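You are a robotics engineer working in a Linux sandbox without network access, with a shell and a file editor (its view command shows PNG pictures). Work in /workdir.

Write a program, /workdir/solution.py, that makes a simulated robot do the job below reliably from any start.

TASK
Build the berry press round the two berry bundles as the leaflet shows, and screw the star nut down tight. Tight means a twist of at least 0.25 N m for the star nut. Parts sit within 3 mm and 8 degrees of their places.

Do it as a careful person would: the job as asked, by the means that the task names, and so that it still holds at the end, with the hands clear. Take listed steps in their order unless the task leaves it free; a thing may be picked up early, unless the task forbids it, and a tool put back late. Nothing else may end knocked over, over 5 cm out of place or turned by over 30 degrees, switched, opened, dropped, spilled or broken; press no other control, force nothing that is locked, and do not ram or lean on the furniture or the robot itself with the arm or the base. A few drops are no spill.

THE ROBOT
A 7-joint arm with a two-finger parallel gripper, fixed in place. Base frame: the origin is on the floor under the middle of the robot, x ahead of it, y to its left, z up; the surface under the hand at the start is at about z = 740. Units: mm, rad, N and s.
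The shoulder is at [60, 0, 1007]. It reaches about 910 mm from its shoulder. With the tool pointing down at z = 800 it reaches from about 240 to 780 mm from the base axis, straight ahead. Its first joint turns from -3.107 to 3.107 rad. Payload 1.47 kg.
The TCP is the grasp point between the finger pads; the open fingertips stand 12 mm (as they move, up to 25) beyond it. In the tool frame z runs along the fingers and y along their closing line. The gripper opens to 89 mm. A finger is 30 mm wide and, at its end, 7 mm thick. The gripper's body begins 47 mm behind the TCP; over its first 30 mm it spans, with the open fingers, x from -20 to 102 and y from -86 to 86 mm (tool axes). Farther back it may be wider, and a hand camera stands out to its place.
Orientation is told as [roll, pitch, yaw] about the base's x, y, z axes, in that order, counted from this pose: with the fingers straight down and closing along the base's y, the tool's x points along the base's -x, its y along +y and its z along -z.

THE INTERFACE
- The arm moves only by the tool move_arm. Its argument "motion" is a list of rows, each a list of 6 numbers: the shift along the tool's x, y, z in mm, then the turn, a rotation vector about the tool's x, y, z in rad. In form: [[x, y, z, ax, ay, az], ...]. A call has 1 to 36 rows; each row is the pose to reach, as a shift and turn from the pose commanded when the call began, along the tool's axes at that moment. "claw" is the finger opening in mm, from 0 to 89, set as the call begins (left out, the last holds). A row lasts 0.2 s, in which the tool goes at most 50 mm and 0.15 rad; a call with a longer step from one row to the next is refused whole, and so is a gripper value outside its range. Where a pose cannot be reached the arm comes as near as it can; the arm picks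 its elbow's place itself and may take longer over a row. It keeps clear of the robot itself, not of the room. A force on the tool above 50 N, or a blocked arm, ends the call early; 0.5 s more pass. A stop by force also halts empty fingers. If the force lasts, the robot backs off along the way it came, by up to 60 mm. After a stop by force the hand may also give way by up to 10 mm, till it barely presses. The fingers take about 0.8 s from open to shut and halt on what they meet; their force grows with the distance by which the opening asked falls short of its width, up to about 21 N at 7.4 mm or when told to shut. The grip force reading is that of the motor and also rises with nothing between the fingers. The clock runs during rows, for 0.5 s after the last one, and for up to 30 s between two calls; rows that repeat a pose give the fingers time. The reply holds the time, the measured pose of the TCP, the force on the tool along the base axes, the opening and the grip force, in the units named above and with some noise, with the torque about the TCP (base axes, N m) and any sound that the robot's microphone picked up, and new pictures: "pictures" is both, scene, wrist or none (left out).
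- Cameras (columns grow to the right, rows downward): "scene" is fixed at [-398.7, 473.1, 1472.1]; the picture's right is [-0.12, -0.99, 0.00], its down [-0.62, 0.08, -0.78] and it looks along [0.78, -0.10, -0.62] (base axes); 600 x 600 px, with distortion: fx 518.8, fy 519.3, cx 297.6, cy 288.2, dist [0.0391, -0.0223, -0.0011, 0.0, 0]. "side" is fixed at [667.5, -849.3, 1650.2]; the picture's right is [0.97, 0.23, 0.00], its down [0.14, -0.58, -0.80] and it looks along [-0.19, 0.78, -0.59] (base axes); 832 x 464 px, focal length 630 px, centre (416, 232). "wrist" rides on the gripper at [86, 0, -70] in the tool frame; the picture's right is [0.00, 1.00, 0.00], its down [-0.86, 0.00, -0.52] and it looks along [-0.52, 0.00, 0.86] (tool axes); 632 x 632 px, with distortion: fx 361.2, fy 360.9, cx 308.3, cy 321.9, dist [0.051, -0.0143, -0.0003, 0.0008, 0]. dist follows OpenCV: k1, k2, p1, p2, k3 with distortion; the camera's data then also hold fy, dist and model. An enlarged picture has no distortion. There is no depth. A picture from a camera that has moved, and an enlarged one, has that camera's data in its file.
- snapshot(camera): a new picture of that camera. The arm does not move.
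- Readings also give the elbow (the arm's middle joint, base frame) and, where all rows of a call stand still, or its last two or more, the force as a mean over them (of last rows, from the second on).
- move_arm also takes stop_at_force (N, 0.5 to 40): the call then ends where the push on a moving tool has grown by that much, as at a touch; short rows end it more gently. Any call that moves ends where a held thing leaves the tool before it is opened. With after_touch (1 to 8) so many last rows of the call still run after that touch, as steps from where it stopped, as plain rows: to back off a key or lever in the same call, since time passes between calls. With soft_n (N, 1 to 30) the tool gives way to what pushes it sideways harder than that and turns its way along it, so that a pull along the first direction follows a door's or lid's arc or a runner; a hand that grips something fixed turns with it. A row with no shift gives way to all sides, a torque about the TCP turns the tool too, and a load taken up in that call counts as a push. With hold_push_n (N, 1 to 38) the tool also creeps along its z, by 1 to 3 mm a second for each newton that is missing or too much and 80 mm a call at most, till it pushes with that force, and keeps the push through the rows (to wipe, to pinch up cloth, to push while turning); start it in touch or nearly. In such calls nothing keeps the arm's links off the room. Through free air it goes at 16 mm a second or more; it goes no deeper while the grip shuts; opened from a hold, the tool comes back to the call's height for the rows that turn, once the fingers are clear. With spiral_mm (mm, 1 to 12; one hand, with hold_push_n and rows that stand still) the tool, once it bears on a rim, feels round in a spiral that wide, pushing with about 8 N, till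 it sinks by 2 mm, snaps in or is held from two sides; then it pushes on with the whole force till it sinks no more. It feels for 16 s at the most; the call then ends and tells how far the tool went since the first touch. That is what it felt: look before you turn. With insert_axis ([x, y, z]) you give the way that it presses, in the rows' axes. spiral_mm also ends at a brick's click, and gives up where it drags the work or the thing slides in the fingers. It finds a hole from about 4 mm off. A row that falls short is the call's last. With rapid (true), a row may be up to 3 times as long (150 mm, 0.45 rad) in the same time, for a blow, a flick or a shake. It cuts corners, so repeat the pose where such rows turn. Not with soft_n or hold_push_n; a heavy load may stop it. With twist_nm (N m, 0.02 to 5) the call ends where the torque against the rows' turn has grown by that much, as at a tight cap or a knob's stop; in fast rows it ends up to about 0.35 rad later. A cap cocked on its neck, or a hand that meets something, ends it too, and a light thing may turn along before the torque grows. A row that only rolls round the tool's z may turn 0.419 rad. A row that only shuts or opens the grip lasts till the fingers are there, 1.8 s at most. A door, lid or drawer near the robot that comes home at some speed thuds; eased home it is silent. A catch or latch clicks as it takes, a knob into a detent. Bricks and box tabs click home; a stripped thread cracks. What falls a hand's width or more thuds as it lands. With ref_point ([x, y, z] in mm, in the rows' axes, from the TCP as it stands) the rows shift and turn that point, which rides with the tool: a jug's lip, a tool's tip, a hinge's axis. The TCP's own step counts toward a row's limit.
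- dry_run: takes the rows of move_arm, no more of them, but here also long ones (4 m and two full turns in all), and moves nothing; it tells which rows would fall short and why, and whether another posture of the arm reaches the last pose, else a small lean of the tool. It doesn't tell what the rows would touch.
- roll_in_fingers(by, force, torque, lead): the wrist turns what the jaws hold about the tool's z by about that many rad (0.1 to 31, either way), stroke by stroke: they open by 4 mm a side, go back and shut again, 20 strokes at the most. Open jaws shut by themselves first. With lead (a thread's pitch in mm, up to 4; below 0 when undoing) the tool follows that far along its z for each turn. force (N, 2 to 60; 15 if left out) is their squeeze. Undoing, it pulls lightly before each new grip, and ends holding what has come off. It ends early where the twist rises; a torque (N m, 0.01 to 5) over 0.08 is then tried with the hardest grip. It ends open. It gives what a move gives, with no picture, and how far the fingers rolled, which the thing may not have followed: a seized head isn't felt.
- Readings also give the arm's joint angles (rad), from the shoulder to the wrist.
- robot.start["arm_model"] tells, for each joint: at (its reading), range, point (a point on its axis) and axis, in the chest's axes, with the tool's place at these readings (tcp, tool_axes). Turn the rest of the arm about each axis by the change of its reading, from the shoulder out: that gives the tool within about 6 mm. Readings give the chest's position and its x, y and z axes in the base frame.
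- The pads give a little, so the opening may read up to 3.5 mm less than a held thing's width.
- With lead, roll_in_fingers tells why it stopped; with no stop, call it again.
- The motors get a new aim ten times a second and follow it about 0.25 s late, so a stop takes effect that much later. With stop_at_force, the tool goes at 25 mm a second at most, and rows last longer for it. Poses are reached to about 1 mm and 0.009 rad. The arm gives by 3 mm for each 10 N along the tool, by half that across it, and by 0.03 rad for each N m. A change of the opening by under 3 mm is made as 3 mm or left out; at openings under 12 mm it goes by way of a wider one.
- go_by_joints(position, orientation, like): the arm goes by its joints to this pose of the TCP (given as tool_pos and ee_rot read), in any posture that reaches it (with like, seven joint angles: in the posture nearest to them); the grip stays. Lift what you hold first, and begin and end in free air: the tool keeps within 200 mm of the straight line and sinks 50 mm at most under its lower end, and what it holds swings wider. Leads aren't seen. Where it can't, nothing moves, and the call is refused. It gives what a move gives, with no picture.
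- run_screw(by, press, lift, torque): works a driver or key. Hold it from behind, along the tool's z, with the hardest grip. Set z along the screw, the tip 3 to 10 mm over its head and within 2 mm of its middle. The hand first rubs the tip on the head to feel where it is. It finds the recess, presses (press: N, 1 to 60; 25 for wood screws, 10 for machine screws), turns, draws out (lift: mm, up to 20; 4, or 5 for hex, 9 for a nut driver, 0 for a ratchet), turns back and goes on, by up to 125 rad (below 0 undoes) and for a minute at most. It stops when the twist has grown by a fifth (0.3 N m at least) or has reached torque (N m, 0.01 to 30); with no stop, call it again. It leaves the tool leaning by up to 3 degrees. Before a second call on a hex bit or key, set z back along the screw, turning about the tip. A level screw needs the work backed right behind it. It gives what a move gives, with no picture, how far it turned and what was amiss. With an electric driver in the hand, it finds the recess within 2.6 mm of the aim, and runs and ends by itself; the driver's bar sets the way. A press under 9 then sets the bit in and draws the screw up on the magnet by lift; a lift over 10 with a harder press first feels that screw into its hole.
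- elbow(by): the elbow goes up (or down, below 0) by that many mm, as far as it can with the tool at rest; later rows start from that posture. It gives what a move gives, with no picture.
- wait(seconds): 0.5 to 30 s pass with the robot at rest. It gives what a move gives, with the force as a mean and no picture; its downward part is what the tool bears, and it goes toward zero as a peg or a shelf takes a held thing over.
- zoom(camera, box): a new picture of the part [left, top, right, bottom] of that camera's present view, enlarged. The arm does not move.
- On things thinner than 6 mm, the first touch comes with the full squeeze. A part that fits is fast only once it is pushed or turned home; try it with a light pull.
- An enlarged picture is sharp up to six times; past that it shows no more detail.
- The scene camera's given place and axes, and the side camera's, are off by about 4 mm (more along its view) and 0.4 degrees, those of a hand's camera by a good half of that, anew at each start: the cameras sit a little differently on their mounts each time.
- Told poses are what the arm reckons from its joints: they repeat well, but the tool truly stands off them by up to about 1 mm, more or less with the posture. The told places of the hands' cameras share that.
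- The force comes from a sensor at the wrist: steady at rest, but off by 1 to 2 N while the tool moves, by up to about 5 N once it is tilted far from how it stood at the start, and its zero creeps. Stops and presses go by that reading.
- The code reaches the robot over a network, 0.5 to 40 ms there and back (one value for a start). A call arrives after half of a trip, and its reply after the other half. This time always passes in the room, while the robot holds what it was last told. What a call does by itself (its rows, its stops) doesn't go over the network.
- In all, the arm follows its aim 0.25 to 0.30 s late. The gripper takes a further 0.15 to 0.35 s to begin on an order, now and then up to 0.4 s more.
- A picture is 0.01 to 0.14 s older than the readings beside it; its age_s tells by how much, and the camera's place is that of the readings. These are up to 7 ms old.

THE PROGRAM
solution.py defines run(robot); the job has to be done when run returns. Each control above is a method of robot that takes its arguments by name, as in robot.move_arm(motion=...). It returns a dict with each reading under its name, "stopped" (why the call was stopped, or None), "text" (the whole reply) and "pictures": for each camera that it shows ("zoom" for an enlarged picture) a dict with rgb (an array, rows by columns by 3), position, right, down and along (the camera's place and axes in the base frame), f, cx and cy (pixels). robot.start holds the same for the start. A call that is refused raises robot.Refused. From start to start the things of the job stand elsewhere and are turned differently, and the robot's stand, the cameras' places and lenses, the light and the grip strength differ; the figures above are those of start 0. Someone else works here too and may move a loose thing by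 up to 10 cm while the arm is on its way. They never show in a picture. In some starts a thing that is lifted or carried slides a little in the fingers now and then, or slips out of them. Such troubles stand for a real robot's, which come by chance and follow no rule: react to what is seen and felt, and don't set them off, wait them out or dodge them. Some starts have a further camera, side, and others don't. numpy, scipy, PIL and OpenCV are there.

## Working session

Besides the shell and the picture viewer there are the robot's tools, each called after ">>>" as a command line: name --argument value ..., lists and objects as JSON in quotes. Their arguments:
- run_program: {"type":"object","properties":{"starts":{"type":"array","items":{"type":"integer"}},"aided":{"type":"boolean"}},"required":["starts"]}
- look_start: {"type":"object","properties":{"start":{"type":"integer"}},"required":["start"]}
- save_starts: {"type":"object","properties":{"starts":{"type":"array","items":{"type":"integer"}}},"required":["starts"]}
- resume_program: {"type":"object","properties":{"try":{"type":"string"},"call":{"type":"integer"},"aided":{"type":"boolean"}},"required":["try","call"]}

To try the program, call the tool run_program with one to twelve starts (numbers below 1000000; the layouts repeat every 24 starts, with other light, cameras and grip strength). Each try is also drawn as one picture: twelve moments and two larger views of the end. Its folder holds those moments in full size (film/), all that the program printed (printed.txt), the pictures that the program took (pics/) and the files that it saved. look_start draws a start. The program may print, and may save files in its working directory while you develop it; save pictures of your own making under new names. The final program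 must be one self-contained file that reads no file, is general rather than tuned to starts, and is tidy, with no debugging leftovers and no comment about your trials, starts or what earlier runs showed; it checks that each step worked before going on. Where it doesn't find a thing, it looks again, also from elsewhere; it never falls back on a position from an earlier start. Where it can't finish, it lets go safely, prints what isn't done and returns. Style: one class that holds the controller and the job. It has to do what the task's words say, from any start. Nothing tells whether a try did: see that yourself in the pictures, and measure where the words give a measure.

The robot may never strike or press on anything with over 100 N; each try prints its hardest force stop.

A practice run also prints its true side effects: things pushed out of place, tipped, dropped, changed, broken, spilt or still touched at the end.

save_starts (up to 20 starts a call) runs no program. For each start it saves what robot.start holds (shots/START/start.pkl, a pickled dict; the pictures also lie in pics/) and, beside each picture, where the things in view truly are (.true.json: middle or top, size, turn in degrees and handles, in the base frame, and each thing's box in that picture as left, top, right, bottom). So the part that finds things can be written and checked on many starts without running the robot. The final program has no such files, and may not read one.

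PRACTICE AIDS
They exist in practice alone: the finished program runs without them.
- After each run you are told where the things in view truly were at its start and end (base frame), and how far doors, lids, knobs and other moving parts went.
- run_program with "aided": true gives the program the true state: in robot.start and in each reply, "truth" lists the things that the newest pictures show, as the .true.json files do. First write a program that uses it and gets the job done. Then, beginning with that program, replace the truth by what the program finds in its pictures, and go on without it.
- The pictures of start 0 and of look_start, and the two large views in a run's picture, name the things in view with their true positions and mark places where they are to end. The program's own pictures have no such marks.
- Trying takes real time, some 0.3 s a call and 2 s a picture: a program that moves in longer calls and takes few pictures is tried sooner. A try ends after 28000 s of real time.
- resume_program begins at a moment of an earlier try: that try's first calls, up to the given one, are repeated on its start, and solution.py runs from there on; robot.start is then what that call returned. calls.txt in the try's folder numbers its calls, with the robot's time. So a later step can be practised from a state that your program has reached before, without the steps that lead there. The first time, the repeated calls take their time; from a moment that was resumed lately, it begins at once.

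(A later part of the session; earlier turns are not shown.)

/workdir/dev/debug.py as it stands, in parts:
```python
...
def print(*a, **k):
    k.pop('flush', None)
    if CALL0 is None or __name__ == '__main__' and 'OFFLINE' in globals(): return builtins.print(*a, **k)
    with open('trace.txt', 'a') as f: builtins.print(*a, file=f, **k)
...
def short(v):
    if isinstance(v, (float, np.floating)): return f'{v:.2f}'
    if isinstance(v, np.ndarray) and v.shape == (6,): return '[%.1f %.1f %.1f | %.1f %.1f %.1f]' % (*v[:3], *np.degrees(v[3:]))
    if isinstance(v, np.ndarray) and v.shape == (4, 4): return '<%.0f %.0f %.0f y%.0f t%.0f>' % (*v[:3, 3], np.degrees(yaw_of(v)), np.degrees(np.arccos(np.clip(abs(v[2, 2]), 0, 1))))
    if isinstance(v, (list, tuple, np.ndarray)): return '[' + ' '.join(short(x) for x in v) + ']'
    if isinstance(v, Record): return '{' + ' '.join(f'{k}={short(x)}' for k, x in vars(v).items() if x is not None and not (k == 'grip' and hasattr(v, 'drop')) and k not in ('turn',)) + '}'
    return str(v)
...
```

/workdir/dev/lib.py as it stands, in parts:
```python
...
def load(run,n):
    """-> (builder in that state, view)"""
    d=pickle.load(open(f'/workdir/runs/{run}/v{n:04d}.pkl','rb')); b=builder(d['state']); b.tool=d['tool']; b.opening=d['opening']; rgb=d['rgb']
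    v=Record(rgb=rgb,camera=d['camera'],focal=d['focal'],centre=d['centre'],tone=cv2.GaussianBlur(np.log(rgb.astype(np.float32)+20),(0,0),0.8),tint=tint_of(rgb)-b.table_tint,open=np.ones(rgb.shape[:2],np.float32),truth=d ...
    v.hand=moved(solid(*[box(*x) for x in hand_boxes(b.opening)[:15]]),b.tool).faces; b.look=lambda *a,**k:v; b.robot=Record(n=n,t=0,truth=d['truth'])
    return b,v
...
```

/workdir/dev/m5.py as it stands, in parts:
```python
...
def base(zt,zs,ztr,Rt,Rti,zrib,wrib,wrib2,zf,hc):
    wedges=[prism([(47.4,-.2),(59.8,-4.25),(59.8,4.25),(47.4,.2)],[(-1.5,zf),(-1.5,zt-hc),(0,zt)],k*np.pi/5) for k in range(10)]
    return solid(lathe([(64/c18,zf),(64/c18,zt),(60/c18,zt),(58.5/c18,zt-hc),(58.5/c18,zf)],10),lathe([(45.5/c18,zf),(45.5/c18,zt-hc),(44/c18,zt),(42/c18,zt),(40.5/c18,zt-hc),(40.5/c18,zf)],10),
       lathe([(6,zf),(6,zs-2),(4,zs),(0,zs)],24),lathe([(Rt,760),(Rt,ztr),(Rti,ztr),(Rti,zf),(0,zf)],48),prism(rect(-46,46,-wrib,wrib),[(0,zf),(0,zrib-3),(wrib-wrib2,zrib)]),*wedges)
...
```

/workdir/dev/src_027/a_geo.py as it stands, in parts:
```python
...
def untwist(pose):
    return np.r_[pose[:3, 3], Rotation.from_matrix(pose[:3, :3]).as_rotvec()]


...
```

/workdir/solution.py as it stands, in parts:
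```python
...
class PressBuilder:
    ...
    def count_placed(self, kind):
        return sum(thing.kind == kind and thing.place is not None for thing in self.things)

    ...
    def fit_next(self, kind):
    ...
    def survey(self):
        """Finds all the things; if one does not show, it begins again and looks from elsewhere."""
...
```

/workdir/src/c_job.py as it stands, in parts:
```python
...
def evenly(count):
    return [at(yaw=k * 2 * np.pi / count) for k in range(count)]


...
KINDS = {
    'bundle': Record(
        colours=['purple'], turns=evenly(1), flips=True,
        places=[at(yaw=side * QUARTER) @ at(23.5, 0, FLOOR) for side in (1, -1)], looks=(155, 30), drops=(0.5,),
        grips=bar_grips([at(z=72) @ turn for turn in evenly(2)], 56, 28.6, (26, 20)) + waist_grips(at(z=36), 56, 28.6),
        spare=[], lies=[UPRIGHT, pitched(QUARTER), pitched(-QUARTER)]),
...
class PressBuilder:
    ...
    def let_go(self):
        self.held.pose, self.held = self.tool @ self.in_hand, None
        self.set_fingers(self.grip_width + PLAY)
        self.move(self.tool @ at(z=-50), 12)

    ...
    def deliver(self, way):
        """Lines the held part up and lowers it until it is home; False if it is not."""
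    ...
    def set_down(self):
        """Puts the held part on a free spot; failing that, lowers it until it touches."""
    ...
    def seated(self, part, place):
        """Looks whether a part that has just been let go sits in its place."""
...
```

```bash
cd /workdir && cat src/c_job.py | sed -n 860,1300p
```

```text
        return [[Record(support=rack, place=slot @ turn, drop=1.0, looks=(110, 26)) for turn in evenly(2)]
                for rack, slot in slots]

    def picks(self, part, pose, known=None):
        """The easiest of these grips, or of its usual ones, that can take the part at this pose."""
        kind, points, picks = KINDS[part.kind], self.obstacles_round(pose[:3, 3], part), []
        known = known or kind.grips + kind.spare + (level_grips(pose) if part.kind == 'bundle' else [])
        for grip, turn in product(sorted(known, key=lambda grip: grip.cost), alike(part.kind)):
            pick = self.access(part, pose @ turn, grip, points) if len(picks) < 40 else None
            if pick:
                picks.append(Record(grip=grip, turn=turn, joints=pick.joints, cost=grip.cost + pick.cost))
        return sorted(picks, key=lambda pick: pick.cost)

    def ways_aside(self, part, picks, group):
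        """For each stop of a group, the easiest of these picks that can leave the part there; the easiest first."""
        plans = []
        for stop in group:
            points = self.obstacles_round(pose_of(stop)[:3, 3], part)
            for pick in picks:
                there = self.access(part, pose_of(stop), pick.grip, points)
                if there:
                    cost = pick.cost + there.cost + np.abs(there.joints - pick.joints)[4:].sum() / 4
                    plans.append(Record(turn=pick.turn, way=Record(grip=pick.grip, **vars(stop)), cost=cost))
                    break
        return sorted(plans, key=lambda plan: plan.cost)

    def staged_plan(self, part, pose, ways):
        """The easiest way to take the part at this pose to a stop from which one more grip puts it in its place."""
        picks = self.picks(part, pose)
        for group in self.stops(part) if picks else []:
            plans = []
            for plan in self.ways_aside(part, picks, group):
                onward = self.direct_plan(part, pose_of(plan.way), ways[:40])
                if onward:
                    plan.cost += onward.cost
                    plans.append(plan)
            if plans:
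                return min(plans, key=lambda plan: plan.cost)
        return None

    def rescue_plan(self, part):
        """Any way to take a part that hangs or leans somewhere and put it on the table, if need be as it is."""
        for pick in self.picks(part, part.pose, pinch_grips(part.kind))[:10]:
            for lie in KINDS[part.kind].lies + [part.pose @ pick.turn]:
                for group in self.table_stops(part, lie)[:2]:
                    for plan in self.ways_aside(part, [pick], group):
                        return plan
        return None

    def plan(self, part, place):
        """How to grip the part and where to take it: to its place, to a stop on the way, or to a freer spot."""
        ways = self.ways_in(part, place, 3.5)
        if not ways:
            return None
        direct = self.direct_plan(part, part.pose, ways)
        if direct and direct.cost < ways[0].cost + 3.5:
            return direct
        staged = self.staged_plan(part, part.pose, ways)
        if direct or staged:
            return direct if direct and (not staged or direct.cost < staged.cost + 2) else staged
        picks, aside = self.picks(part, part.pose), None
        for lie in nearest_lies(part.kind, part.pose) if picks else []:
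            for group in self.table_stops(part, lie)[:4]:
                for plan in self.ways_aside(part, picks, group):
                    if self.staged_plan(part, pose_of(plan.way), ways):
                        return plan
                    aside = aside or plan
        return self.direct_plan(part, part.pose, self.ways_in(part, place, np.inf)) or aside or self.rescue_plan(part)

    # ------------------------------------------------------------ handling

    def holding(self):
        return max(1.5, self.grip_width - 7) < self.opening < self.grip_width + 5

    def held_height(self):
        return (inv(self.base.pose) @ self.tool @ self.in_hand)[2, 3]

    def lose(self, part):
        part.last_pose, part.pose = part.pose, None

    def draw_clear(self):
        """Slides the held part out from under the base's tray, if it reaches under it."""
        points, tray, obstacles = points_of(self.held), points_of(self.base), self.obstacles(self.held)
        tray, around = cKDTree(tray[tray[:, 2] > TABLE_Z + 12, :2]), cKDTree(obstacles)
        low = points[points[:, 2] < TABLE_Z + 17]
        outward = np.arctan2(*(self.held.pose - self.base.pose)[1::-1, 3])
        shifts = [apply(at(yaw=outward + turn), [length, 0, 1])
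                  for length in range(0, 60, 5) for turn in (0, 0.5, -0.5, 1, -1)]
        shifts = [shift for shift in shifts if tray.query((low + shift)[:, :2])[0].min(initial=9) > 4]
        if not shifts or not shifts[0][:2].any():
            return True

        def room(shift):
            hand = self.clearance(shifted(self.tool, shift + 3 * UP), hand_boxes(self.opening), obstacles)
            return min(around.query(points + shift)[0].min(), hand, 4)

        return self.move(shifted(self.tool, max(shifts, key=room)), 4, stop_at_force=8)

    def lift(self):
        """Raises the held part straight up, clear of what it stood in or beside."""
        if not self.draw_clear():
            return False
        points, obstacles = apply(self.tool @ self.in_hand, POINTS[self.held.kind]), self.obstacles(self.held)
        beside = obstacles[cKDTree(points[:, :2]).query(obstacles[:, :2])[0] < 15]
        rises = np.arange(beside[:, 2].max(initial=0) - points[:, 2].min() + 12, 30, -20)
        rise = next((rise for rise in rises if self.reach(shifted(self.tool, UP * rise)) is not None), 30)
        return self.move(shifted(self.tool, UP * rise), 5, stop_at_force=15)

    def pick(self, part, grip, turn):
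        """Takes the part; False if it was not where it was thought to be or the grip failed."""
        part.pose = part.pose @ turn
        if not self.travel(part.pose @ grip.tool @ at(z=-65)):
            grip.cost += 2
            return False
        self.set_fingers(grip.width + PLAY)
        if not self.confirm(part):
            return False
        tool = part.pose @ grip.tool
        self.move(tool @ at(z=-45))
        if not self.move(tool, 5, stop_at_force=5):
            grip.cost += 1
        elif self.confirm(part):
            self.set_fingers(0)
            self.grip_width = grip.width
            self.trace('gripped', part, width=grip.width, opening=self.opening, force=self.reading['grasp_force'])
            if self.holding():
                self.held, self.in_hand = part, inv(self.tool) @ part.pose
                return True
            grip.cost += 1
            self.set_fingers(grip.width + PLAY)
        self.move(tool @ at(z=-65), 10)
        return False

    def let_go(self):
        self.held.pose, self.held = self.tool @ self.in_hand, None
        self.set_fingers(self.grip_width + PLAY)
        self.move(self.tool @ at(z=-50), 12)

    def line_up(self, way):
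        """Looks at the held part and at what is to take it; gives the pose that the part is to get."""
        if not way.support:
            self.measure_held()
            return way.place
        support = way.support
        points = points_of(support)
        view = self.measure_held(points[norm((points - apply(support.pose, way.place[:3, 3]))[:, :2], axis=1) < 70])
        match = fit([view], MESHES[support.kind], support.pose, [1, 1, 1, 0.002, 0.002, 0.01], self.near(support),
                    reaches=(1.5, 1, 0.7, 0.4, 0.3))
        self.trace('base', support, view, match.pose, quality=match.quality, off=untwist(inv(support.pose) @ match.pose))
        return (match.pose if match.quality > 0.5 else support.pose) @ way.place

    def can_finish(self, way, goal):
        """Whether the hand, with the part sitting as it does, has room and reach to bring it to the goal."""
        tool = shifted(goal, UP * way.drop) @ inv(self.in_hand)
        return (self.strain(tool, self.grip_width, self.obstacles(self.held), 0.3) is not None
                and self.reach(tool, shifted(tool, UP * way.looks[0])) is not None)

    def lower(self, tool):
        """Lowers the held part to this pose; if it lands on the spindle's tip, it feels round for it with its hole."""
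        if self.move(tool, 2.5, stop_at_force=5) or self.held.kind not in ('plate', 'block') or not self.holding():
            return
        if abs(self.held_height() - SPINDLE_TOP) < 8:
            down = (-self.tool[2, :3]).tolist()
            self.note(self.robot.move_arm(motion=[[0.0] * 6] * 3, hold_push_n=4, spiral_mm=4, insert_axis=down))
            self.trace('note', self.held, left=(self.tool - tool)[:3, 3], force=self.reading['ft_force'])
            self.move(shifted(self.tool, UP * (tool - self.tool)[2, 3]), 2.5, stop_at_force=5)

    def deliver(self, way):
        """Lines the held part up and lowers it until it is home; False if it is not."""
        goal = pose_of(way)

        def above(height):
            return shifted(goal, UP * height) @ inv(self.in_hand)

        if not self.travel(above(way.looks[0])):
            return False
        for nudge in (0, 2, -2):
            for height in way.looks:
                if height != way.looks[0] and not self.move(above(height), 5, stop_at_force=5):
                    break
                if not self.holding():
                    return False
                goal = shifted(self.line_up(way), nudge * unit(self.tool[:3, 0] * [1, 1, 0]))
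                if not self.can_finish(way, goal):
                    self.move(shifted(self.tool, UP * (way.looks[0] - height)), 8)
                    return False
                if np.abs(untwist(inv(self.tool) @ above(height)) / [1, 1, 4, 0.02, 0.02, 0.02]).max() > 0.5:
                    self.move(above(height), 5, rest=1)
            else:
                self.lower(above(way.drop))
                self.trace('lowered', self.held, left=(self.tool - above(way.drop))[:3, 3], force=self.reading['ft_force'])
                if (self.tool - above(0))[2, 3] < max(8, way.drop + 2.5):
                    return self.holding()
            if not self.holding():
                return False
            self.move(shifted(self.tool, UP * (above(way.looks[0]) - self.tool)[2, 3]), 8)
        return False

    def tip_down(self, place):
        """Tips the held top hoop until its far side rests on the staves, so that it cannot swing into them."""
        _, side, depth = self.in_hand[:3, 3]
        pivot, angle = at(z=depth - 7), (self.held_height() - place[2, 3]) / (2 * side)
        self.move(self.tool @ pivot @ rolled(angle) @ inv(pivot), rest=1, stop_at_force=5)
        self.trace('tipped', self.held, angle=angle, force=self.reading['ft_force'], moment=self.reading['moment'])

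    def set_down(self):
        """Puts the held part on a free spot; failing that, lowers it until it touches."""
        part = self.held
        part.pose = self.tool @ self.in_hand
        grip = Record(tool=inv(self.in_hand), width=self.grip_width)
        hold = [Record(grip=grip, turn=at(), joints=np.array(self.reading['joint angles']), cost=0)]
        groups = self.stops(part) + self.table_stops(part, part.pose)
        options = filter(None, (self.ways_aside(part, hold, group) for group in groups))
        delivered = any(self.holding() and self.deliver(plans[0].way) for plans in islice(options, 2))
        if not delivered and self.holding():
            lowest = apply(self.tool @ self.in_hand, POINTS[part.kind])[:, 2].min()
            self.move(shifted(self.tool, UP * (TABLE_Z - lowest)), 5, stop_at_force=4)
        self.let_go()

    def misfit(self, part, place):
        """The shift and turn by which the part is off its place."""
        goal = self.base.pose @ place @ at(z=20)
        errors = [untwist(inv(goal) @ part.pose @ turn @ at(z=20)) for turn in alike(part.kind)]
        return min(errors, key=lambda error: norm(error[3:]))

    def in_place(self, part, place, aside=2.5, turned=0.1):
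        error = np.abs(self.misfit(part, place))
        return (norm(error[:2]) < aside and error[2] < 3 and error[3:5].max() < 0.06
                and (error[5] < turned or part.kind == 'plate'))

    def slide_home(self, part, place):
        """Takes the top hoop, which lies on the staves but off its place, by a lug and slides it there."""
        for pick in self.picks(part, part.pose, lug_grips())[:1]:
            if self.pick(part, pick.grip, pick.turn):
                start, turn = part.pose, -self.misfit(part, place)[5]
                shift = (self.base.pose - start)[:3, 3] * [1, 1, 0]
                for share in np.linspace(0, 1, int(abs(turn) / 0.2) + 2)[1:]:
                    pose = shifted(start @ at(yaw=share * turn), share * shift)
                    if not self.move(pose @ inv(self.in_hand), 1, rest=1, stop_at_force=8):
                        break
                self.let_go()

    def seated(self, part, place):
        """Looks whether a part that has just been let go sits in its place."""
        part.pose = self.base.pose @ place
        view = self.look(points_of(part), 20)
        yaws = np.linspace(-0.3, 0.3, 7) if part.kind in ON_SPINDLE else [0]
        match = self.best_fit(part, [view], [part.pose @ at(yaw=yaw) for yaw in yaws], [0.7, 0.7, 2, 0.02, 0.02, 0.08])
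        self.trace('seated', part, view, match.pose, quality=match.quality, off=untwist(inv(part.pose) @ match.pose))
        part.pose = match.pose
        return match.quality > 0.55 and self.in_place(part, place)

    def start_thread(self):
        """Turns the held nut on the spindle under a light push; True if it then withstands a light pull."""
        self.move(shifted(self.tool, -8 * UP), 0.4, stop_at_force=3)
        angles = np.arange(0.15, min(2.7 - self.reading['joint angles'][6], 5.4), 0.15)
        self.note(self.robot.move_arm(motion=[[0, 0, 0, 0, 0, float(angle)] for angle in angles], hold_push_n=4,
                                      twist_nm=0.2, ref_point=self.in_hand[:3, 3].tolist()))
        pressed = self.tool
        self.trace('turned', self.held, h=self.held_height(), angle=angles[-1], moment=self.reading['moment'])
        if self.held_height() < SPINDLE_TOP - 8:
            # Only a nut that is upside down slips so far over the tip.
            self.in_hand = self.in_hand @ at(z=18) @ OVERTURNED
            return False
        self.move(shifted(pressed, 5 * UP), 0.4, stop_at_force=6)
        self.trace('pulled', self.held, rise=(self.tool - pressed)[2, 3], force=self.reading['ft_force'])
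        if (self.tool - pressed)[2, 3] > 2.5:
            return False
        self.note(self.robot.move_arm(motion=[[0.0] * 6] * 6, hold_push_n=1))
        return True

    def tighten(self):
        """Turns the nut down until it stands still under more than the twist asked for."""
        for _ in range(8):
            reply = self.robot.roll_in_fingers(by=4 * np.pi, lead=THREAD_PITCH, torque=1.4 * TIGHT)
            self.note(reply)
            self.trace('rolled', None, by=reply['fingers rolled'], z=self.tool[2, 3] - TABLE_Z, stopped=reply['stopped'])
            if 'torque' in str(reply['stopped']) and abs(reply['fingers rolled']) < 0.3:
                return self.held_height() < BLOCK_TOP + 6
        return False

    # ------------------------------------------------------------ the job

    def locate(self, part):
        if part.pose is not None and not self.inspect(part):
            self.lose(part)
        if part.pose is None and not self.search(part):
            raise RuntimeError(f'the {part.kind} is not to be found')

    def attempt(self, part, places):
        """Takes the part to the first free place, or to a stop on the way; gives its place once it is in one."""
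        self.locate(part)
        for place in places:
            if part.kind != 'nut' and self.in_place(part, place):
                return place
        if part.kind == 'top hoop' and self.in_place(part, places[0], 8, QUARTER):
            return self.slide_home(part, places[0])
        plan = self.plan(part, places[0])
        self.trace('plan', part, plan=plan and [plan.way.grip.tool, plan.way.grip.width, plan.way.support and plan.way.support.kind, plan.way.drop, plan.cost])
        if plan is None and part.put_off:
            raise RuntimeError(f'the {part.kind} cannot be gripped')
        part.put_off = plan is None
        if part.put_off or not self.pick(part, plan.way.grip, plan.turn):
            return None
        final = plan.way.support is self.base
        if self.lift() and self.deliver(plan.way):
            if part.kind == 'top hoop' and final:
                self.tip_down(places[0])
            if part.kind != 'nut' or not final:
                self.let_go()
                return places[0] if final and self.seated(part, plan.way.place) else None
            if self.start_thread():
                self.held = None
                return places[0]
            self.lift()
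        if self.holding():
            plan.way.grip.cost += 1
            self.set_down()
        else:
            self.let_go()
            self.lose(part)
        return None

    def count_placed(self, kind):
        return sum(thing.kind == kind and thing.place is not None for thing in self.things)

    def rank(self, part):
        """The order for loose parts: those in the way on the base, those that stand upright, the near ones."""
        spot = middle(part.kind, part.pose)
        return (part.put_off, norm((spot - self.base.pose[:3, 3])[:2]) > 110, abs(part.pose[2, 2]) < 0.9,
                norm(spot - self.shoulder))

    def fit_next(self, kind):
        places = [place for place in KINDS[kind].places if not any(place is thing.place for thing in self.things)]
        loose = [thing for thing in self.things if thing.kind == kind and thing.place is None]
        for _ in range(14):
            for part in loose:
                if part.pose is None:
                    self.locate(part)
            part = min(loose, key=self.rank)
            part.place = self.attempt(part, places)
            if part.place is not None:
                part.pose, part.views = self.base.pose @ part.place, []
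                return
        raise RuntimeError(f'the {kind} does not go into its place')

    def survey(self):
        """Finds all the things; if one does not show, it begins again and looks from elsewhere."""
        views = [self.view_of(self.robot.start['pictures']['scene'])]
        for radius in (600, 540, 640):
            try:
                views = self.find_base(self.spot_base(views), radius)
                self.find_table(views)
                self.find_leaflet(views)
                self.calibrate(views)
                self.find_parts(views)
                return
            except RuntimeError as error:
                reason = error
            self.mount, self.table_tint = np.eye(4), np.zeros(3, np.float32)
            views = self.overview(np.linspace(-1.2, 1.2, 4), radius)
            self.things = []
        raise reason

    def build(self):
        for kind, info in KINDS.items():
            while self.count_placed(kind) < len(info.places):
                self.fit_next(kind)
        tight = self.tighten()
        self.move(self.tool @ at(z=-70), 12)
        if not tight:
            raise RuntimeError('the nut does not get tight')

    def give_up(self, reason):
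        """Puts down what the hand holds, draws the hand back and tells what is left to do."""
        try:
            if self.held and self.holding():
                self.set_down()
            else:
                self.set_fingers(self.opening + PLAY)
            self.move(shifted(self.tool, 60 * UP), 10, stop_at_force=8)
        except self.robot.Refused as refusal:
            print(f'The hand could not be drawn back: {refusal}')
        missing = [kind for kind, info in KINDS.items() if self.count_placed(kind) < len(info.places)]
        print(f'Not finished: {reason}. Still to do:', ', '.join(missing + ['tightening the nut.']))

    def work(self):
        try:
            self.survey()
            self.build()
        except Exception as reason:
            self.give_up(reason)
        else:
            print('The press is built and the star nut is tight.')


def run(robot):
    PressBuilder(robot).work()
```

```bash
cd /workdir && sed -n 168,320p runs/029_start233/calls.txt | awk '{printf "%s:%s:%s  ", $1,$2,$4} END {print ""}'; ls runs/029_start233/pics | grep png | tr '\n' ' '; cat dev/m_all.py | head -60; cat dev/build.py
```

```text
168:274.6:go_by_joints  169:275.6:wait  170:275.7:zoom  171:284.1:go_by_joints  172:285.1:wait  173:285.1:zoom  174:285.9:move_arm  175:289.3:move_arm  176:290.3:wait  177:290.3:zoom  178:291.5:move_arm  179:293.3:move_arm  180:297.4:go_by_joints  181:298.4:wait  182:298.4:zoom  183:299.6:move_arm  184:303.0:go_by_joints  185:304.0:wait  186:304.0:zoom  187:304.9:move_arm  188:306.0:go_by_joints  189:307.0:wait  190:307.0:zoom  191:308.0:move_arm  192:312.0:move_arm  193:313.0:wait  194:313.0:zoom  195:314.0:move_arm  196:315.7:move_arm  197:318.7:move_arm  198:319.7:wait  199:319.7:zoom  200:320.7:move_arm  201:324.7:move_arm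  202:325.7:wait  203:325.7:zoom  204:327.5:move_arm  205:330.4:move_arm  206:331.5:wait  207:331.5:zoom  208:332.5:move_arm  209:336.4:move_arm  210:337.5:wait  211:337.5:zoom  212:338.5:move_arm  213:340.1:move_arm  214:343.1:move_arm  215:347.9:move_arm  216:349.0:move_arm  217:350.6:move_arm  218:353.0:go_by_joints  219:354.0:wait  220:354.0:zoom  221:362.6:go_by_joints  222:363.6:wait  223:363.6:zoom  224:364.7:move_arm  225:367.0:move_arm  226:368.0:wait  227:368.1:zoom  228:369.5:move_arm  229:370.8:move_arm  230:372.9:move_arm  231:374.2:go_by_joints  232:375.2:wait  233:375.2:zoom  234:384.6:go_by_joints  235:385.6:wait  236:385.6:zoom  237:386.6:move_arm  238:389.0:move_arm  239:390.0:wait  240:390.0:zoom  241:391.2:move_arm  242:392.4:move_arm  243:394.4:move_arm  244:396.2:go_by_joints  245:397.2:wait  246:397.2:zoom  247:408.6:go_by_joints  248:409.6:wait  249:409.7:zoom  250:412.5:go_by_joints  251:413.6:wait  252:413.6:zoom  253:425.5:go_by_joints  254:426.5:wait  255:426.6:zoom  256:429.3:go_by_joints  257:430.3:wait  258:430.3:zoom  259:441.7:go_by_joints  260:442.7:wait  261:442.7:zoom  262:445.1:go_by_joints  263:446.1:wait  264:446.1:zoom  265:457.6:go_by_joints  266:458.6:wait  267:458.6:zoom  268:461.0:go_by_joints  269:462.0:wait  270:462.1:zoom  271:473.6:go_by_joints  272:474.6:wait  273:474.6:zoom  274:477.2:go_by_joints  275:478.2:wait  276:478.2:zoom  277:489.8:go_by_joints  278:490.8:wait  279:490.8:zoom  280:493.3:go_by_joints  281:494.3:wait  282:494.3:zoom  283:505.9:go_by_joints  284:506.9:wait  285:507.0:zoom  286:509.4:go_by_joints  287:510.4:wait  288:510.5:zoom  289:522.2:go_by_joints  290:523.2:wait  291:523.2:zoom  292:525.7:go_by_joints  293:526.8:wait  294:526.8:zoom  295:541.4:go_by_joints  296:542.4:wait  297:542.4:zoom  298:544.8:go_by_joints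  299:545.8:wait  300:545.8:zoom  301:557.2:go_by_joints  302:558.2:wait  303:558.2:zoom  304:560.6:go_by_joints  305:561.6:wait  306:561.6:zoom  307:574.0:go_by_joints  308:575.0:wait  309:575.0:zoom  310:576.3:move_arm  311:579.2:move_arm  
000_scene.png 000_side.png 000_wrist.png 003_zoom.png 007_zoom.png 010_zoom.png 014_zoom.png 018_zoom.png 021_zoom.png 025_zoom.png 029_zoom.png 034_zoom.png 039_zoom.png 048_zoom.png 056_zoom.png 060_zoom.png 065_zoom.png 071_zoom.png 076_zoom.png 083_zoom.png 087_zoom.png 092_zoom.png 097_zoom.png 102_zoom.png 111_zoom.png 115_zoom.png 120_zoom.png 128_zoom.png 133_zoom.png 140_zoom.png 143_zoom.png 148_zoom.png 152_zoom.png 158_zoom.png 161_zoom.png 168_zoom.png 171_zoom.png 176_zoom.png 180_zoom.png 186_zoom.png 190_zoom.png 197_zoom.png 200_zoom.png 204_zoom.png 208_zoom.png 213_zoom.png 218_zoom.png 222_zoom.png 226_zoom.png 232_zoom.png 236_zoom.png 240_zoom.png 245_zoom.png 254_zoom.png 258_zoom.png 262_zoom.png 268_zoom.png 272_zoom.png 276_zoom.png 282_zoom.png 286_zoom.png 289_zoom.png 292_zoom.png 296_zoom.png 299_zoom.png 302_zoom.png 306_zoom.png 309_zoom.png 312_zoom.png 315_zoom.png 319_zoom.png 322_zoom.png 325_zoom.png 328_zoom.png 332_zoom.png 335_zoom.png 338_zoom.png 341_zoom.png 345_zoom.png 348_zoom.png 351_zoom.png def main(b):
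    if not STATE: b.survey(); print('mount', short(untwist(b.mount)), 'base', untwist(b.base.pose)[[0,1,2]], np.degrees(yaw_of(b.base.pose)))
    b.build()
"""build.py final | build.py MAINFILE [try call]"""
import sys,base64
src=''.join(open(f'/workdir/src/{n}.py').read() for n in ('a_geo','b_vis','c_job'))
if sys.argv[1]=='final':
    import re
    src=re.sub(r'(?m)^ *self\.trace\(.*\n','',src).replace("    def trace(self, *items, **named):\n        pass\n\n",'')
    assert 'trace' not in src
else:
    state,call='',0
    if len(sys.argv)>2:
        call=int(sys.argv[3]); state=base64.b64encode(open(f'/workdir/runs/{sys.argv[2]}/'+(sys.argv[4] if len(sys.argv)>4 else f's{call:04d}.pkl'),'rb').read()).decode()
    src+=open('/workdir/dev/debug.py').read()+f'\nSTATE={state!r}\nCALL0={call}\n'+open(sys.argv[1]).read()
open('/workdir/solution.py','w').write(src)
```

```bash
cd /workdir && cat > /tmp/mont.py <<'E'
import sys,cv2,numpy as np,glob,os
d=sys.argv[1]; a,b=int(sys.argv[2]),int(sys.argv[3])
fs=[f for f in sorted(glob.glob(d+'/pics/*_zoom.png')) if a<=int(os.path.basename(f)[:3])<=b]
ims=[]
for f in fs:
    im=cv2.resize(cv2.imread(f),(380,380)); cv2.putText(im,os.path.basename(f)[:3],(5,20),0,0.7,(0,255,255),2); ims.append(im)
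while len(ims)%4: ims.append(np.zeros_like(ims[0]))
cv2.imwrite(sys.argv[4],np.vstack([np.hstack(ims[i:i+4]) for i in range(0,len(ims),4)]))
E
python /tmp/mont.py runs/029_start233 197 276 /tmp/m1.png; cat dev/debug.py | head -80
```

```text
import pickle, time, base64, traceback, builtins
def print(*a, **k):
    k.pop('flush', None)
    if CALL0 is None or __name__ == '__main__' and 'OFFLINE' in globals(): return builtins.print(*a, **k)
    with open('trace.txt', 'a') as f: builtins.print(*a, file=f, **k)
np.set_printoptions(suppress=True, linewidth=220, precision=2)
NAMES = {'berry bundle': 'bundle', 'oak stave': 'stave', 'black hoop': 'black hoop', 'rimmed top hoop': 'top hoop', 'pressing plate': 'plate', 'pressing block': 'block'}
def yaw_of(pose): return np.arctan2(pose[1, 0], pose[0, 0])
def short(v):
    if isinstance(v, (float, np.floating)): return f'{v:.2f}'
    if isinstance(v, np.ndarray) and v.shape == (6,): return '[%.1f %.1f %.1f | %.1f %.1f %.1f]' % (*v[:3], *np.degrees(v[3:]))
    if isinstance(v, np.ndarray) and v.shape == (4, 4): return '<%.0f %.0f %.0f y%.0f t%.0f>' % (*v[:3, 3], np.degrees(yaw_of(v)), np.degrees(np.arccos(np.clip(abs(v[2, 2]), 0, 1))))
    if isinstance(v, (list, tuple, np.ndarray)): return '[' + ' '.join(short(x) for x in v) + ']'
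    if isinstance(v, Record): return '{' + ' '.join(f'{k}={short(x)}' for k, x in vars(v).items() if x is not None and not (k == 'grip' and hasattr(v, 'drop')) and k not in ('turn',)) + '}'
    return str(v)
class Counted:
    def __init__(s, robot): s.r = robot; s.n = CALL0; s.start = robot.start; s.Refused = robot.Refused; s.truth = None; s.t = 0
    def __getattr__(s, name):
        def call(**kw):
            s.n += 1
            try: r = getattr(s.r, name)(**kw)
            except s.Refused as e: print(f'  #{s.n} REFUSED', name, str(e)[:200]); raise
            if r.get('truth'): s.truth = r['truth']
            s.t = r.get('time', s.t)
            if r.get('stopped'): print(f'  #{s.n} STOP', name, str(r['stopped'])[:150], r.get('ft_force'))
            for k in r:
                if 'sound' in k or 'hear' in k: print(f'  #{s.n} SOUND', r[k])
            if name == 'roll_in_fingers' and 'fingers rolled' not in r:
                print('KEYS', list(r)); r['fingers rolled'] = float(r['text'].split('fingers rolled:')[1].split()[0])
            return r
        return call
class Debug(PressBuilder):
    shots = 0
    def view_of(self, picture):
        v = super().view_of(picture); v.rgb = picture['rgb']; return v
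    def look(self, *a, **k):
        v = super().look(*a, **k); self.shots += 1; v.n = self.robot.n; v.tool = self.tool; v.opening = self.opening
        pickle.dump(dict(rgb=v.rgb, camera=v.camera, focal=v.focal, centre=v.centre, tool=self.tool, opening=self.opening, state=self.state(), truth=self.robot.truth), open(f'v{v.n:04d}.pkl', 'wb'))
        return v
    def state(self):
        keep = [(t, getattr(t, 'views', [])) for t in self.things]
        for t, _ in keep: t.views = []
        try: return self.state_()
        finally:
            for t, v in keep: t.views = v
    def state_(self):
        return pickle.dumps({k: v for k, v in vars(self).items() if k not in ('robot', 'reading', 'lens', 'tool', 'opening') and not callable(v)} | dict(lens_=(self.lens.focal, self.lens.centre)))
    def trace(self, tag, thing=None, view=None, pose=None, **named):
        line = f'#{self.robot.n} t{self.robot.t:.0f} {tag} {thing.kind if thing else ""} ' + ' '.join(f'{k}={short(v)}' for k, v in named.items())
        if view is not None and pose is not None:
            if tag in ('inspect', 'found', 'surveyed'): line += ' ' + short(pose)
            if self.robot.truth and thing.kind in NAMES.values():
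                mid = apply(pose, UP * MESHES[thing.kind].faces[:, :3, 2].max() / 2)
                c = [t for t in self.robot.truth if NAMES.get(t['name']) == thing.kind]
                if c:
                    t = min(c, key=lambda t: norm(mid - t['centre'])); line += f" | err {short(mid - t['centre'])} yaw {np.degrees(wrapped(2*(yaw_of(pose)-np.radians(t['yaw'])))/2 if thing.kind != 'bundle' else wrapped(yaw_of(pose)-np.radians(t['yaw']))):.0f} tilt {t['tilt']}/{np.degrees(np.arccos(np.clip(pose[2, 2], -1, 1))):.0f}"
            im = getattr(view, 'im', None)
            if im is None: im = view.im = np.ascontiguousarray(view.rgb[:, :, ::-1]); cv2.putText(im, f'{view.n} {tag}', (4, 18), 0, .6, (0, 255, 255), 2)
            P, _ = visible_edges(moved(MESHES[thing.kind], pose), view.camera[:3, 3], np.concatenate([view.hand, self.near(thing, pose[:3, 3])]), 1.5)
            for u, w in project(view, P): cv2.circle(im, (int(round(np.clip(u, -9, 999))), int(round(np.clip(w, -9, 999)))), 1 if tag != 'base' else 0, (0, 255, 0) if tag != 'base' else (255, 255, 0), -1)
            cv2.imwrite(f'o{view.n:04d}.jpg', im)
        print(line, flush=True)
    def fit_next(self, kind):
        open(f's{self.robot.n:04d}.pkl', 'wb').write(self.state()); print(f'== #{self.robot.n} {kind} cpu {time.process_time():.0f}')
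        return super().fit_next(kind)
def run(robot):
    r = Counted(robot)
    if STATE:
        b = Debug.__new__(Debug); d = pickle.loads(base64.b64decode(STATE)); f, c = d.pop('lens_'); vars(b).update(d); b.robot = r
        b.lens = Record(focal=f, centre=c, tone=np.zeros((632, 632, 3))); b.note(robot.start)
    else:
        b = Debug(r)
    try: main(b); builtins.print('DONE')
    except Exception as e: print(traceback.format_exc()); builtins.print('FAILED', repr(e))
    open('s_end.pkl', 'wb').write(b.state())
```

View /tmp/m1.png

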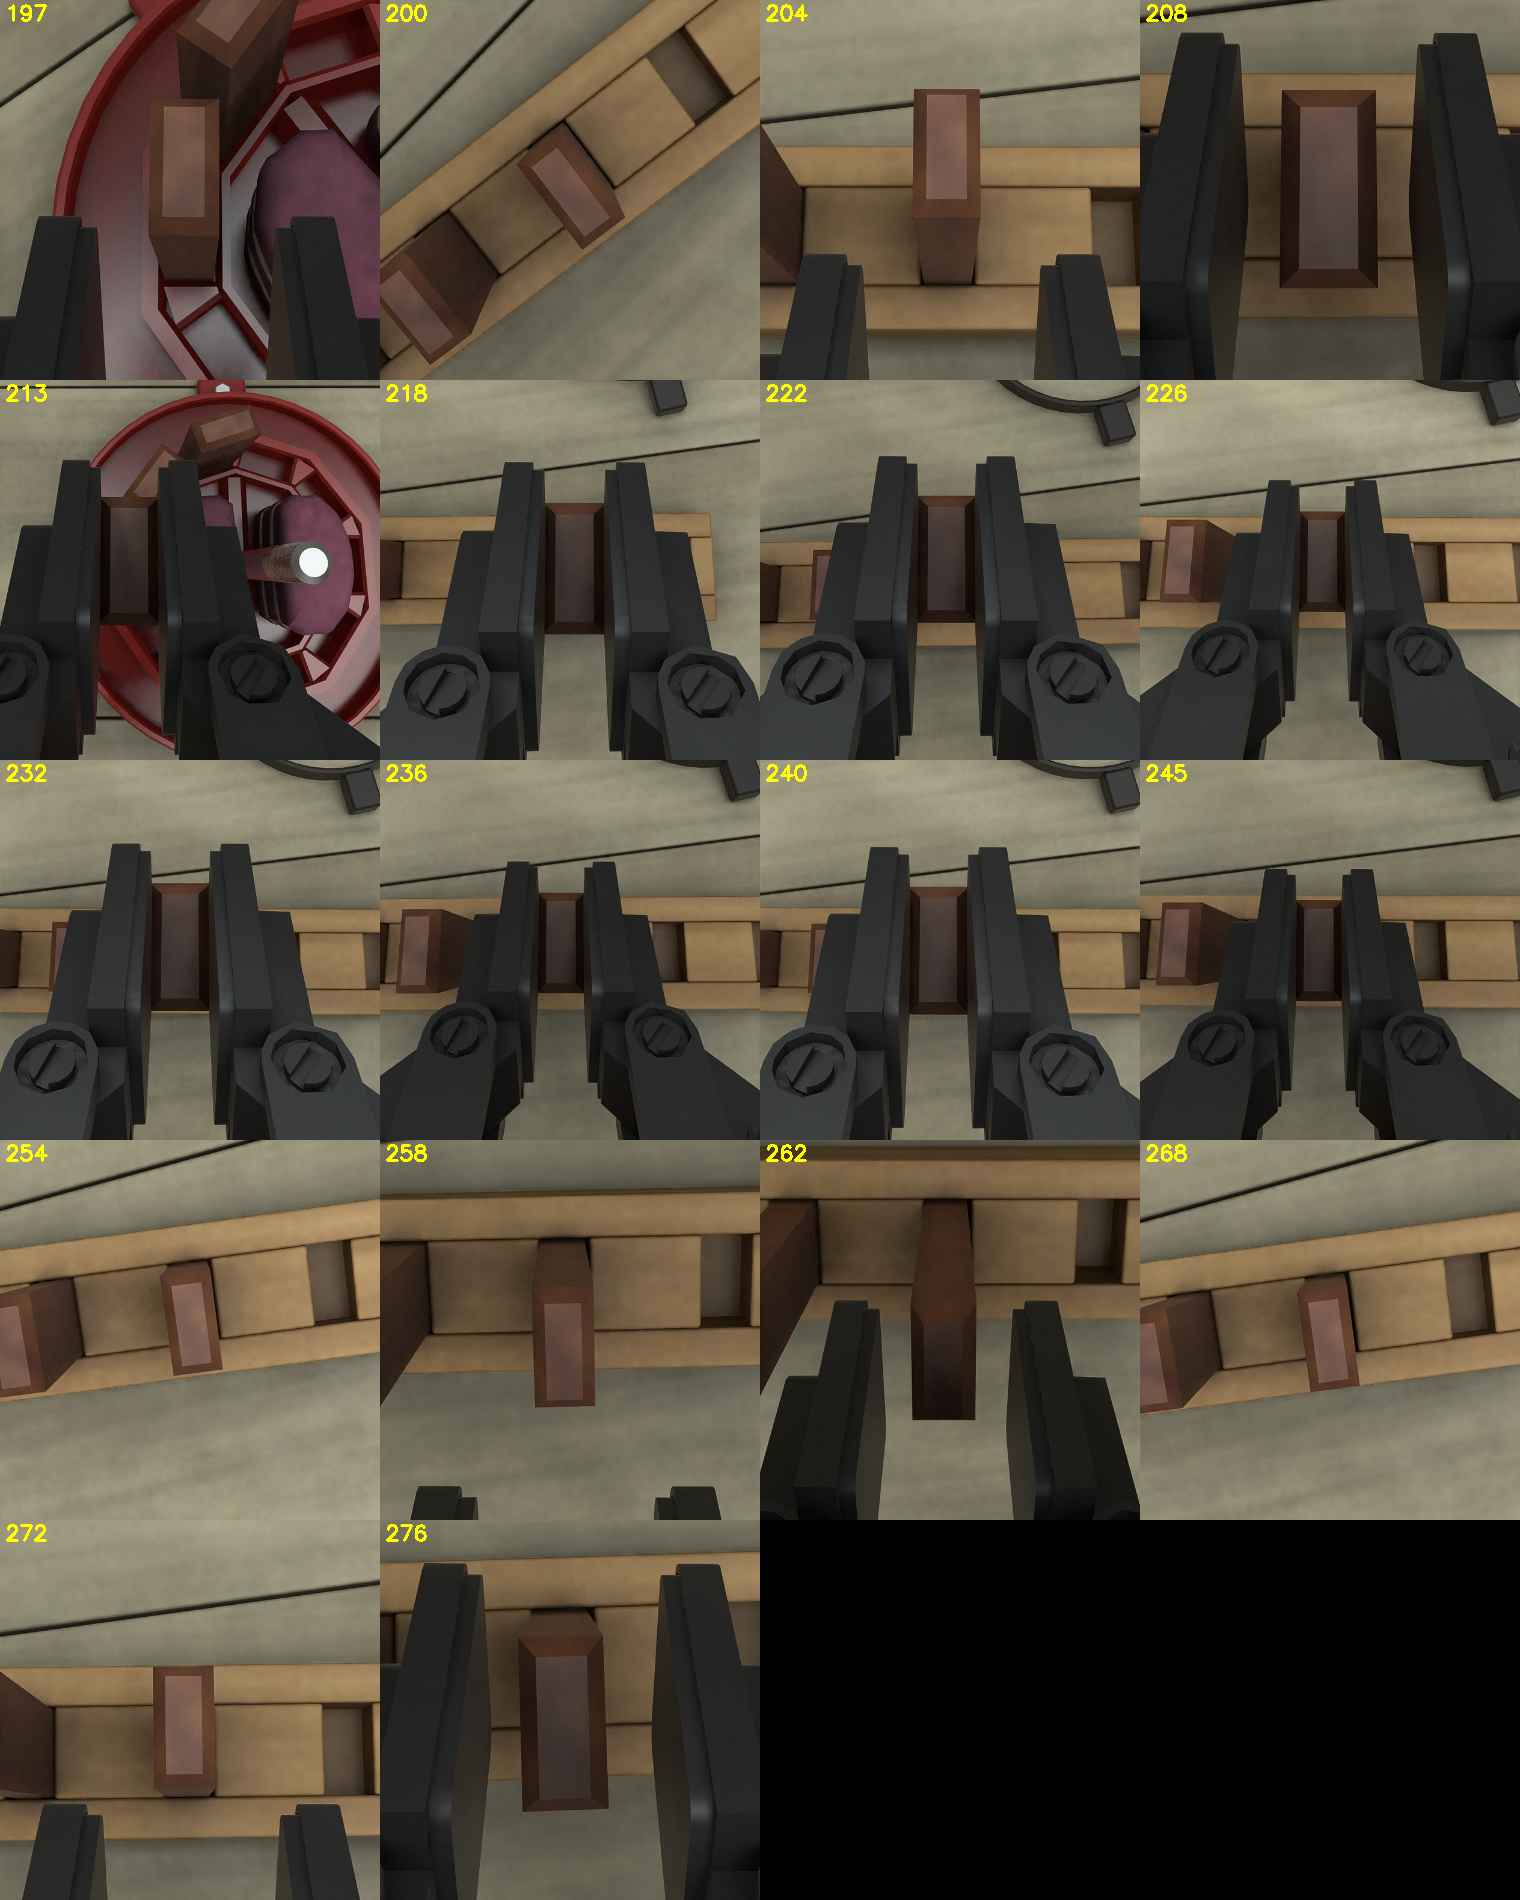

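```bash
cd /workdir && cp solution.py dev/final_029.py && cp -r src dev/src_029 && cat > dev/m_3st.py <<'E'
def main(b):
    if not STATE: b.survey()
    for kind, n in (('bundle', 2), ('stave', 4)):
        while b.count_placed(kind) < n: b.fit_next(kind)
E
python dev/build.py dev/m_3st.py
```

```text
(no output)
```

>>> run_program --starts '[233]' --aided true

```text
start 233: the program ran to its end; ended at 411 s after 241 calls; force stops 0; side effects: none; picture: runs/030_start233/film.png
truly, at the start (base frame, mm): berry bundle middle [587.0, 522.0, 776.0], turned 91.0 degrees; berry bundle middle [383.0, 670.0, 776.0], turned -39.0 degrees; oak stave middle [228.0, 579.0, 798.0], turned -52.0 degrees; oak stave middle [255.0, 545.0, 798.0], turned -52.0 degrees; oak stave middle [282.0, 510.0, 798.0], turned -52.0 degrees; oak stave middle [309.0, 475.0, 798.0], turned -52.0 degrees; oak stave middle [336.0, 440.0, 798.0], turned -52.0 degrees; oak stave middle [671.0, 141.0, 798.0], turned -73.0 degrees; oak stave middle [684.0, 99.0, 798.0], turned -73.0 degrees; oak stave middle [697.0, 57.0, 798.0], turned -73.0 degrees; oak stave middle [710.0, 15.0, 798.0], turned -73.0 degrees; oak stave middle [723.0, -27.0, 798.0], turned -73.0 degrees; black hoop middle [452.0, 549.0, 747.0], turned 50.0 degrees; rimmed top hoop middle [726.0, 249.0, 748.0], turned 139.0 degrees; pressing plate middle [567.0, 191.0, 760.0], turned -179.0 degrees; pressing block middle [475.0, 270.0, 751.0], turned -103.0 degrees
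truly, at the end (base frame, mm): berry bundle middle [570.0, 391.0, 798.0], turned 134.0 degrees; berry bundle middle [604.0, 358.0, 798.0], turned -45.0 degrees; oak stave middle [535.0, 383.0, 812.0], turned -9.0 degrees; oak stave middle [540.0, 489.0, 746.0], turned -62.0 degrees; oak stave middle [550.0, 411.0, 812.0], turned -45.0 degrees; oak stave middle [579.0, 427.0, 812.0], turned -81.0 degrees; oak stave middle [611.0, 421.0, 812.0], turned -117.0 degrees; oak stave middle [671.0, 141.0, 798.0], turned -73.0 degrees; oak stave middle [684.0, 99.0, 798.0], turned -73.0 degrees; oak stave middle [697.0, 57.0, 798.0], turned -73.0 degrees; oak stave middle [710.0, 15.0, 798.0], turned -73.0 degrees; oak stave middle [723.0, -27.0, 798.0], turned -73.0 degrees; black hoop middle [452.0, 549.0, 747.0], turned 50.0 degrees; rimmed top hoop middle [726.0, 249.0, 748.0], turned 139.0 degrees; pressing plate middle [567.0, 191.0, 760.0], turned -179.0 degrees; pressing block middle [475.0, 270.0, 751.0], turned -103.0 degrees
DONE
```

```bash
cd /workdir && cut -c1-230 runs/030_start233/trace.txt | sed -n '/stave cpu/,$p'; diff <(head -170 runs/030_start233/calls.txt | awk '{print $1,$4}') <(head -170 runs/029_start233/calls.txt | awk '{print $1,$4}') | head
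```

```text
== #113 stave cpu 27
#116 t183 inspect stave quality=0.87 share=0.94 <335 439 748 y127 t0> | err [-1.58 -1.29 0.11] yaw -1 tilt 0/0
#116 t183 plan stave plan=[<-1 0 103 y180 t10> 24 base 0.50 0.81]
#120 t200 confirm stave quality=0.95 mean=0.91 | err [-0.67 -0.31 0.03] yaw -0 tilt 0/0
#124 t205 confirm stave quality=0.96 mean=0.92 | err [-0.61 -0.20 -0.10] yaw -0 tilt 0/0
#125 t206 gripped stave width=24 opening=23.90 force=28.20
#129 t211 held stave quality=0.95 slid=[-0.5 0.4 0.3 | 0.4 0.2 -0.2] | err [-0.10 0.01 -0.29] yaw 0 tilt 1/0
#129 t211 base base quality=0.83 off=[-0.4 0.5 -0.2 | 0.0 0.1 -0.4]
#133 t218 held stave quality=0.90 slid=[-0.3 0.3 0.0 | 0.1 0.2 -0.1] | err [0.36 -0.06 -0.94] yaw -0 tilt 0/0
#133 t218 base base quality=0.89 off=[0.1 0.5 -0.1 | 0.0 0.1 -0.2]
#134 t222 lowered stave left=[-0.07 0.03 0.49] force=[-0.10 0.00 -0.20]
#138 t225 seated stave quality=0.92 off=[0.1 0.3 0.2 | 0.0 0.0 -0.3] | err [-0.86 -0.12 0.01] yaw -0 tilt 0/0
== #138 stave cpu 44
#141 t228 inspect stave quality=0.87 share=1.00 <308 475 748 y127 t0> | err [-0.94 -0.38 0.02] yaw -1 tilt 0/0
#141 t228 plan stave plan=[<0 8 108 y-90 t46> 12 base 4 5.33]
#145 t243 confirm stave quality=0.94 mean=0.92 | err [-1.09 -0.98 1.54] yaw 0 tilt 0/1
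#149 t247 confirm stave quality=0.88 mean=0.90 | err [-1.08 -0.94 1.64] yaw 0 tilt 0/1
#150 t248 gripped stave width=12 opening=12.20 force=27.70
#154 t253 held stave quality=0.83 slid=[-1.1 -0.0 0.4 | -0.2 0.5 -0.1] | err [-0.64 -0.26 0.68] yaw -0 tilt 1/1
#154 t253 base base quality=0.89 off=[-0.2 -0.0 -0.0 | 0.0 0.0 0.4]
#158 t260 held stave quality=0.91 slid=[-0.1 -0.0 0.2 | -0.3 0.3 -0.0] | err [0.45 -0.95 0.42] yaw 0 tilt 0/0
#158 t260 base base quality=0.86 off=[-0.0 -0.1 0.1 | 0.0 -0.0 0.2]
#160 t264 lowered stave left=[0.41 0.03 0.28] force=[1.00 0.50 0.10]
#164 t268 seated stave quality=0.94 off=[0.0 0.1 0.6 | 0.1 -0.0 0.0] | err [-0.42 -1.30 0.36] yaw -0 tilt 0/0
== #164 stave cpu 56
#167 t271 inspect stave quality=0.88 share=1.00 <282 509 748 y129 t0> | err [-0.46 -0.72 -0.01] yaw 1 tilt 0/0
#167 t271 plan stave plan=[<0 8 108 y-90 t46> 12 base 4 5.47]
#170 t285 confirm stave quality=0.94 mean=0.94 | err [-0.36 -0.87 1.13] yaw -0 tilt 0/0
#174 t289 confirm stave quality=0.94 mean=0.93 | err [-0.34 -0.75 0.94] yaw 0 tilt 0/0
#175 t290 gripped stave width=12 opening=12.20 force=28.20
#179 t298 held stave quality=0.91 slid=[-0.3 0.2 0.7 | -0.6 0.1 0.3] | err [0.01 -0.85 0.07] yaw 0 tilt 0/1
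#179 t298 base base quality=0.87 off=[-0.2 0.3 -0.2 | 0.1 0.1 0.3]
#183 t305 held stave quality=0.92 slid=[0.1 -0.0 0.2 | -0.3 0.1 -0.1] | err [-0.06 -0.60 0.01] yaw -0 tilt 0/0
#183 t305 base base quality=0.83 off=[0.1 0.2 -0.0 | 0.0 0.0 -0.0]
#185 t309 lowered stave left=[-0.17 0.23 0.17] force=[2.30 -0.50 0.30]
#189 t313 seated stave quality=0.95 off=[-0.0 0.7 0.4 | 0.1 -0.0 -0.4] | err [-0.48 -0.33 0.20] yaw -0 tilt 0/0
== #189 stave cpu 70
#192 t316 inspect stave quality=0.96 share=0.99 <255 544 748 y127 t0> | err [0.17 -0.88 0.05] yaw -1 tilt 0/0
#192 t316 plan stave plan=[<-0 -1 103 y-90 t22> 12 base 0.50 4.31]
#195 t332 confirm stave quality=0.96 mean=0.96 | err [0.14 -0.84 0.34] yaw -0 tilt 0/0
#199 t336 confirm stave quality=0.95 mean=0.96 | err [0.11 -0.78 0.29] yaw -0 tilt 0/0
#200 t337 gripped stave width=12 opening=12.20 force=28.00
  #203 STOP go_by_joints the held thing left the tool; the commanded pose is now the measured one [1.2, -0.9, 0.4]
  #203 SOUND thud
#217 t360 found stave quality=0.92 share=0.97 <496 464 746 y-59 t90> | err [0.11 -1.06 -0.08] yaw 3 tilt 90/90
#220 t369 inspect stave quality=0.94 share=1.00 <227 578 748 y128 t0> | err [-0.66 -0.54 0.05] yaw -0 tilt 0/0
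#220 t369 plan stave plan=[<0 18 97 y-90 t35> 12 base 0.50 4.30]
#223 t383 confirm stave quality=0.93 mean=0.93 | err [-0.54 -0.59 0.96] yaw -0 tilt 0/0
#227 t388 confirm stave quality=0.66 mean=0.84 | err [-0.54 -0.59 1.11] yaw -0 tilt 0/0
#228 t389 gripped stave width=12 opening=12.20 force=28.00
#232 t396 held stave quality=0.89 slid=[-0.0 0.3 1.0 | 0.3 -0.4 -0.1] | err [-0.26 -0.65 0.40] yaw 0 tilt 0/1
#232 t396 base base quality=0.82 off=[-0.1 -0.1 0.1 | 0.0 0.1 -0.1]
#236 t403 held stave quality=0.89 slid=[0.1 0.1 0.0 | 0.1 0.3 -0.2] | err [0.42 -0.70 0.08] yaw -0 tilt 1/0
#236 t403 base base quality=0.82 off=[0.0 0.2 0.0 | 0.0 0.0 -0.5]
#237 t407 lowered stave left=[-0.06 -0.58 -0.01] force=[0.10 -0.30 0.10]
#241 t411 seated stave quality=0.95 off=[-0.1 0.1 0.3 | 0.1 -0.0 -0.2] | err [0.45 -0.46 0.10] yaw -0 tilt 0/0
66,75c66,75
< 66 wait
< 67 zoom
< 68 go_by_joints
< 69 wait
< 70 zoom
< 71 go_by_joints
< 72 move_arm
< 73 wait
< 74 zoom
```

```bash
cd /workdir && python - <<'E'
import pickle
v=pickle.load(open('runs/030_start233/v0179.pkl','rb'))
open('runs/030_start233/held179.pkl','wb').write(v['state'])
E
cat > dev/m_r233.py <<'E'
def main(b):
    part = b.held
    places = [p for p in KINDS['stave'].places if not any(t.place is not None and np.allclose(p, t.place) for t in b.things)]
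    for t in b.things:
        if t.place is not None: t.place = next(p for p in KINDS[t.kind].places if np.allclose(p, t.place))
    pose = b.tool @ b.in_hand
    place = min((places[0] @ turn for turn in evenly(2)), key=lambda p: norm((b.base.pose @ p)[:3, :3] - pose[:3, :3]))
    way = Record(grip=Record(tool=inv(b.in_hand), width=12, cost=0), support=b.base, place=place, drop=4, looks=(110, 26))
    print('in_hand', short(untwist(b.in_hand)))
    ok = b.deliver(way)
    print('delivered', ok, 'in_hand', short(untwist(b.in_hand)))
    if not ok:
        b.set_down()
    else:
        b.let_go(); print(b.seated(part, place)); return
    b.fit_next('stave')
E
python dev/build.py dev/m_r233.py 030_start233 180 held179.pkl; grep -n "can_finish" src/c_job.py
```

```text
1011:    def can_finish(self, way, goal):
1043:                if not self.can_finish(way, goal):
```

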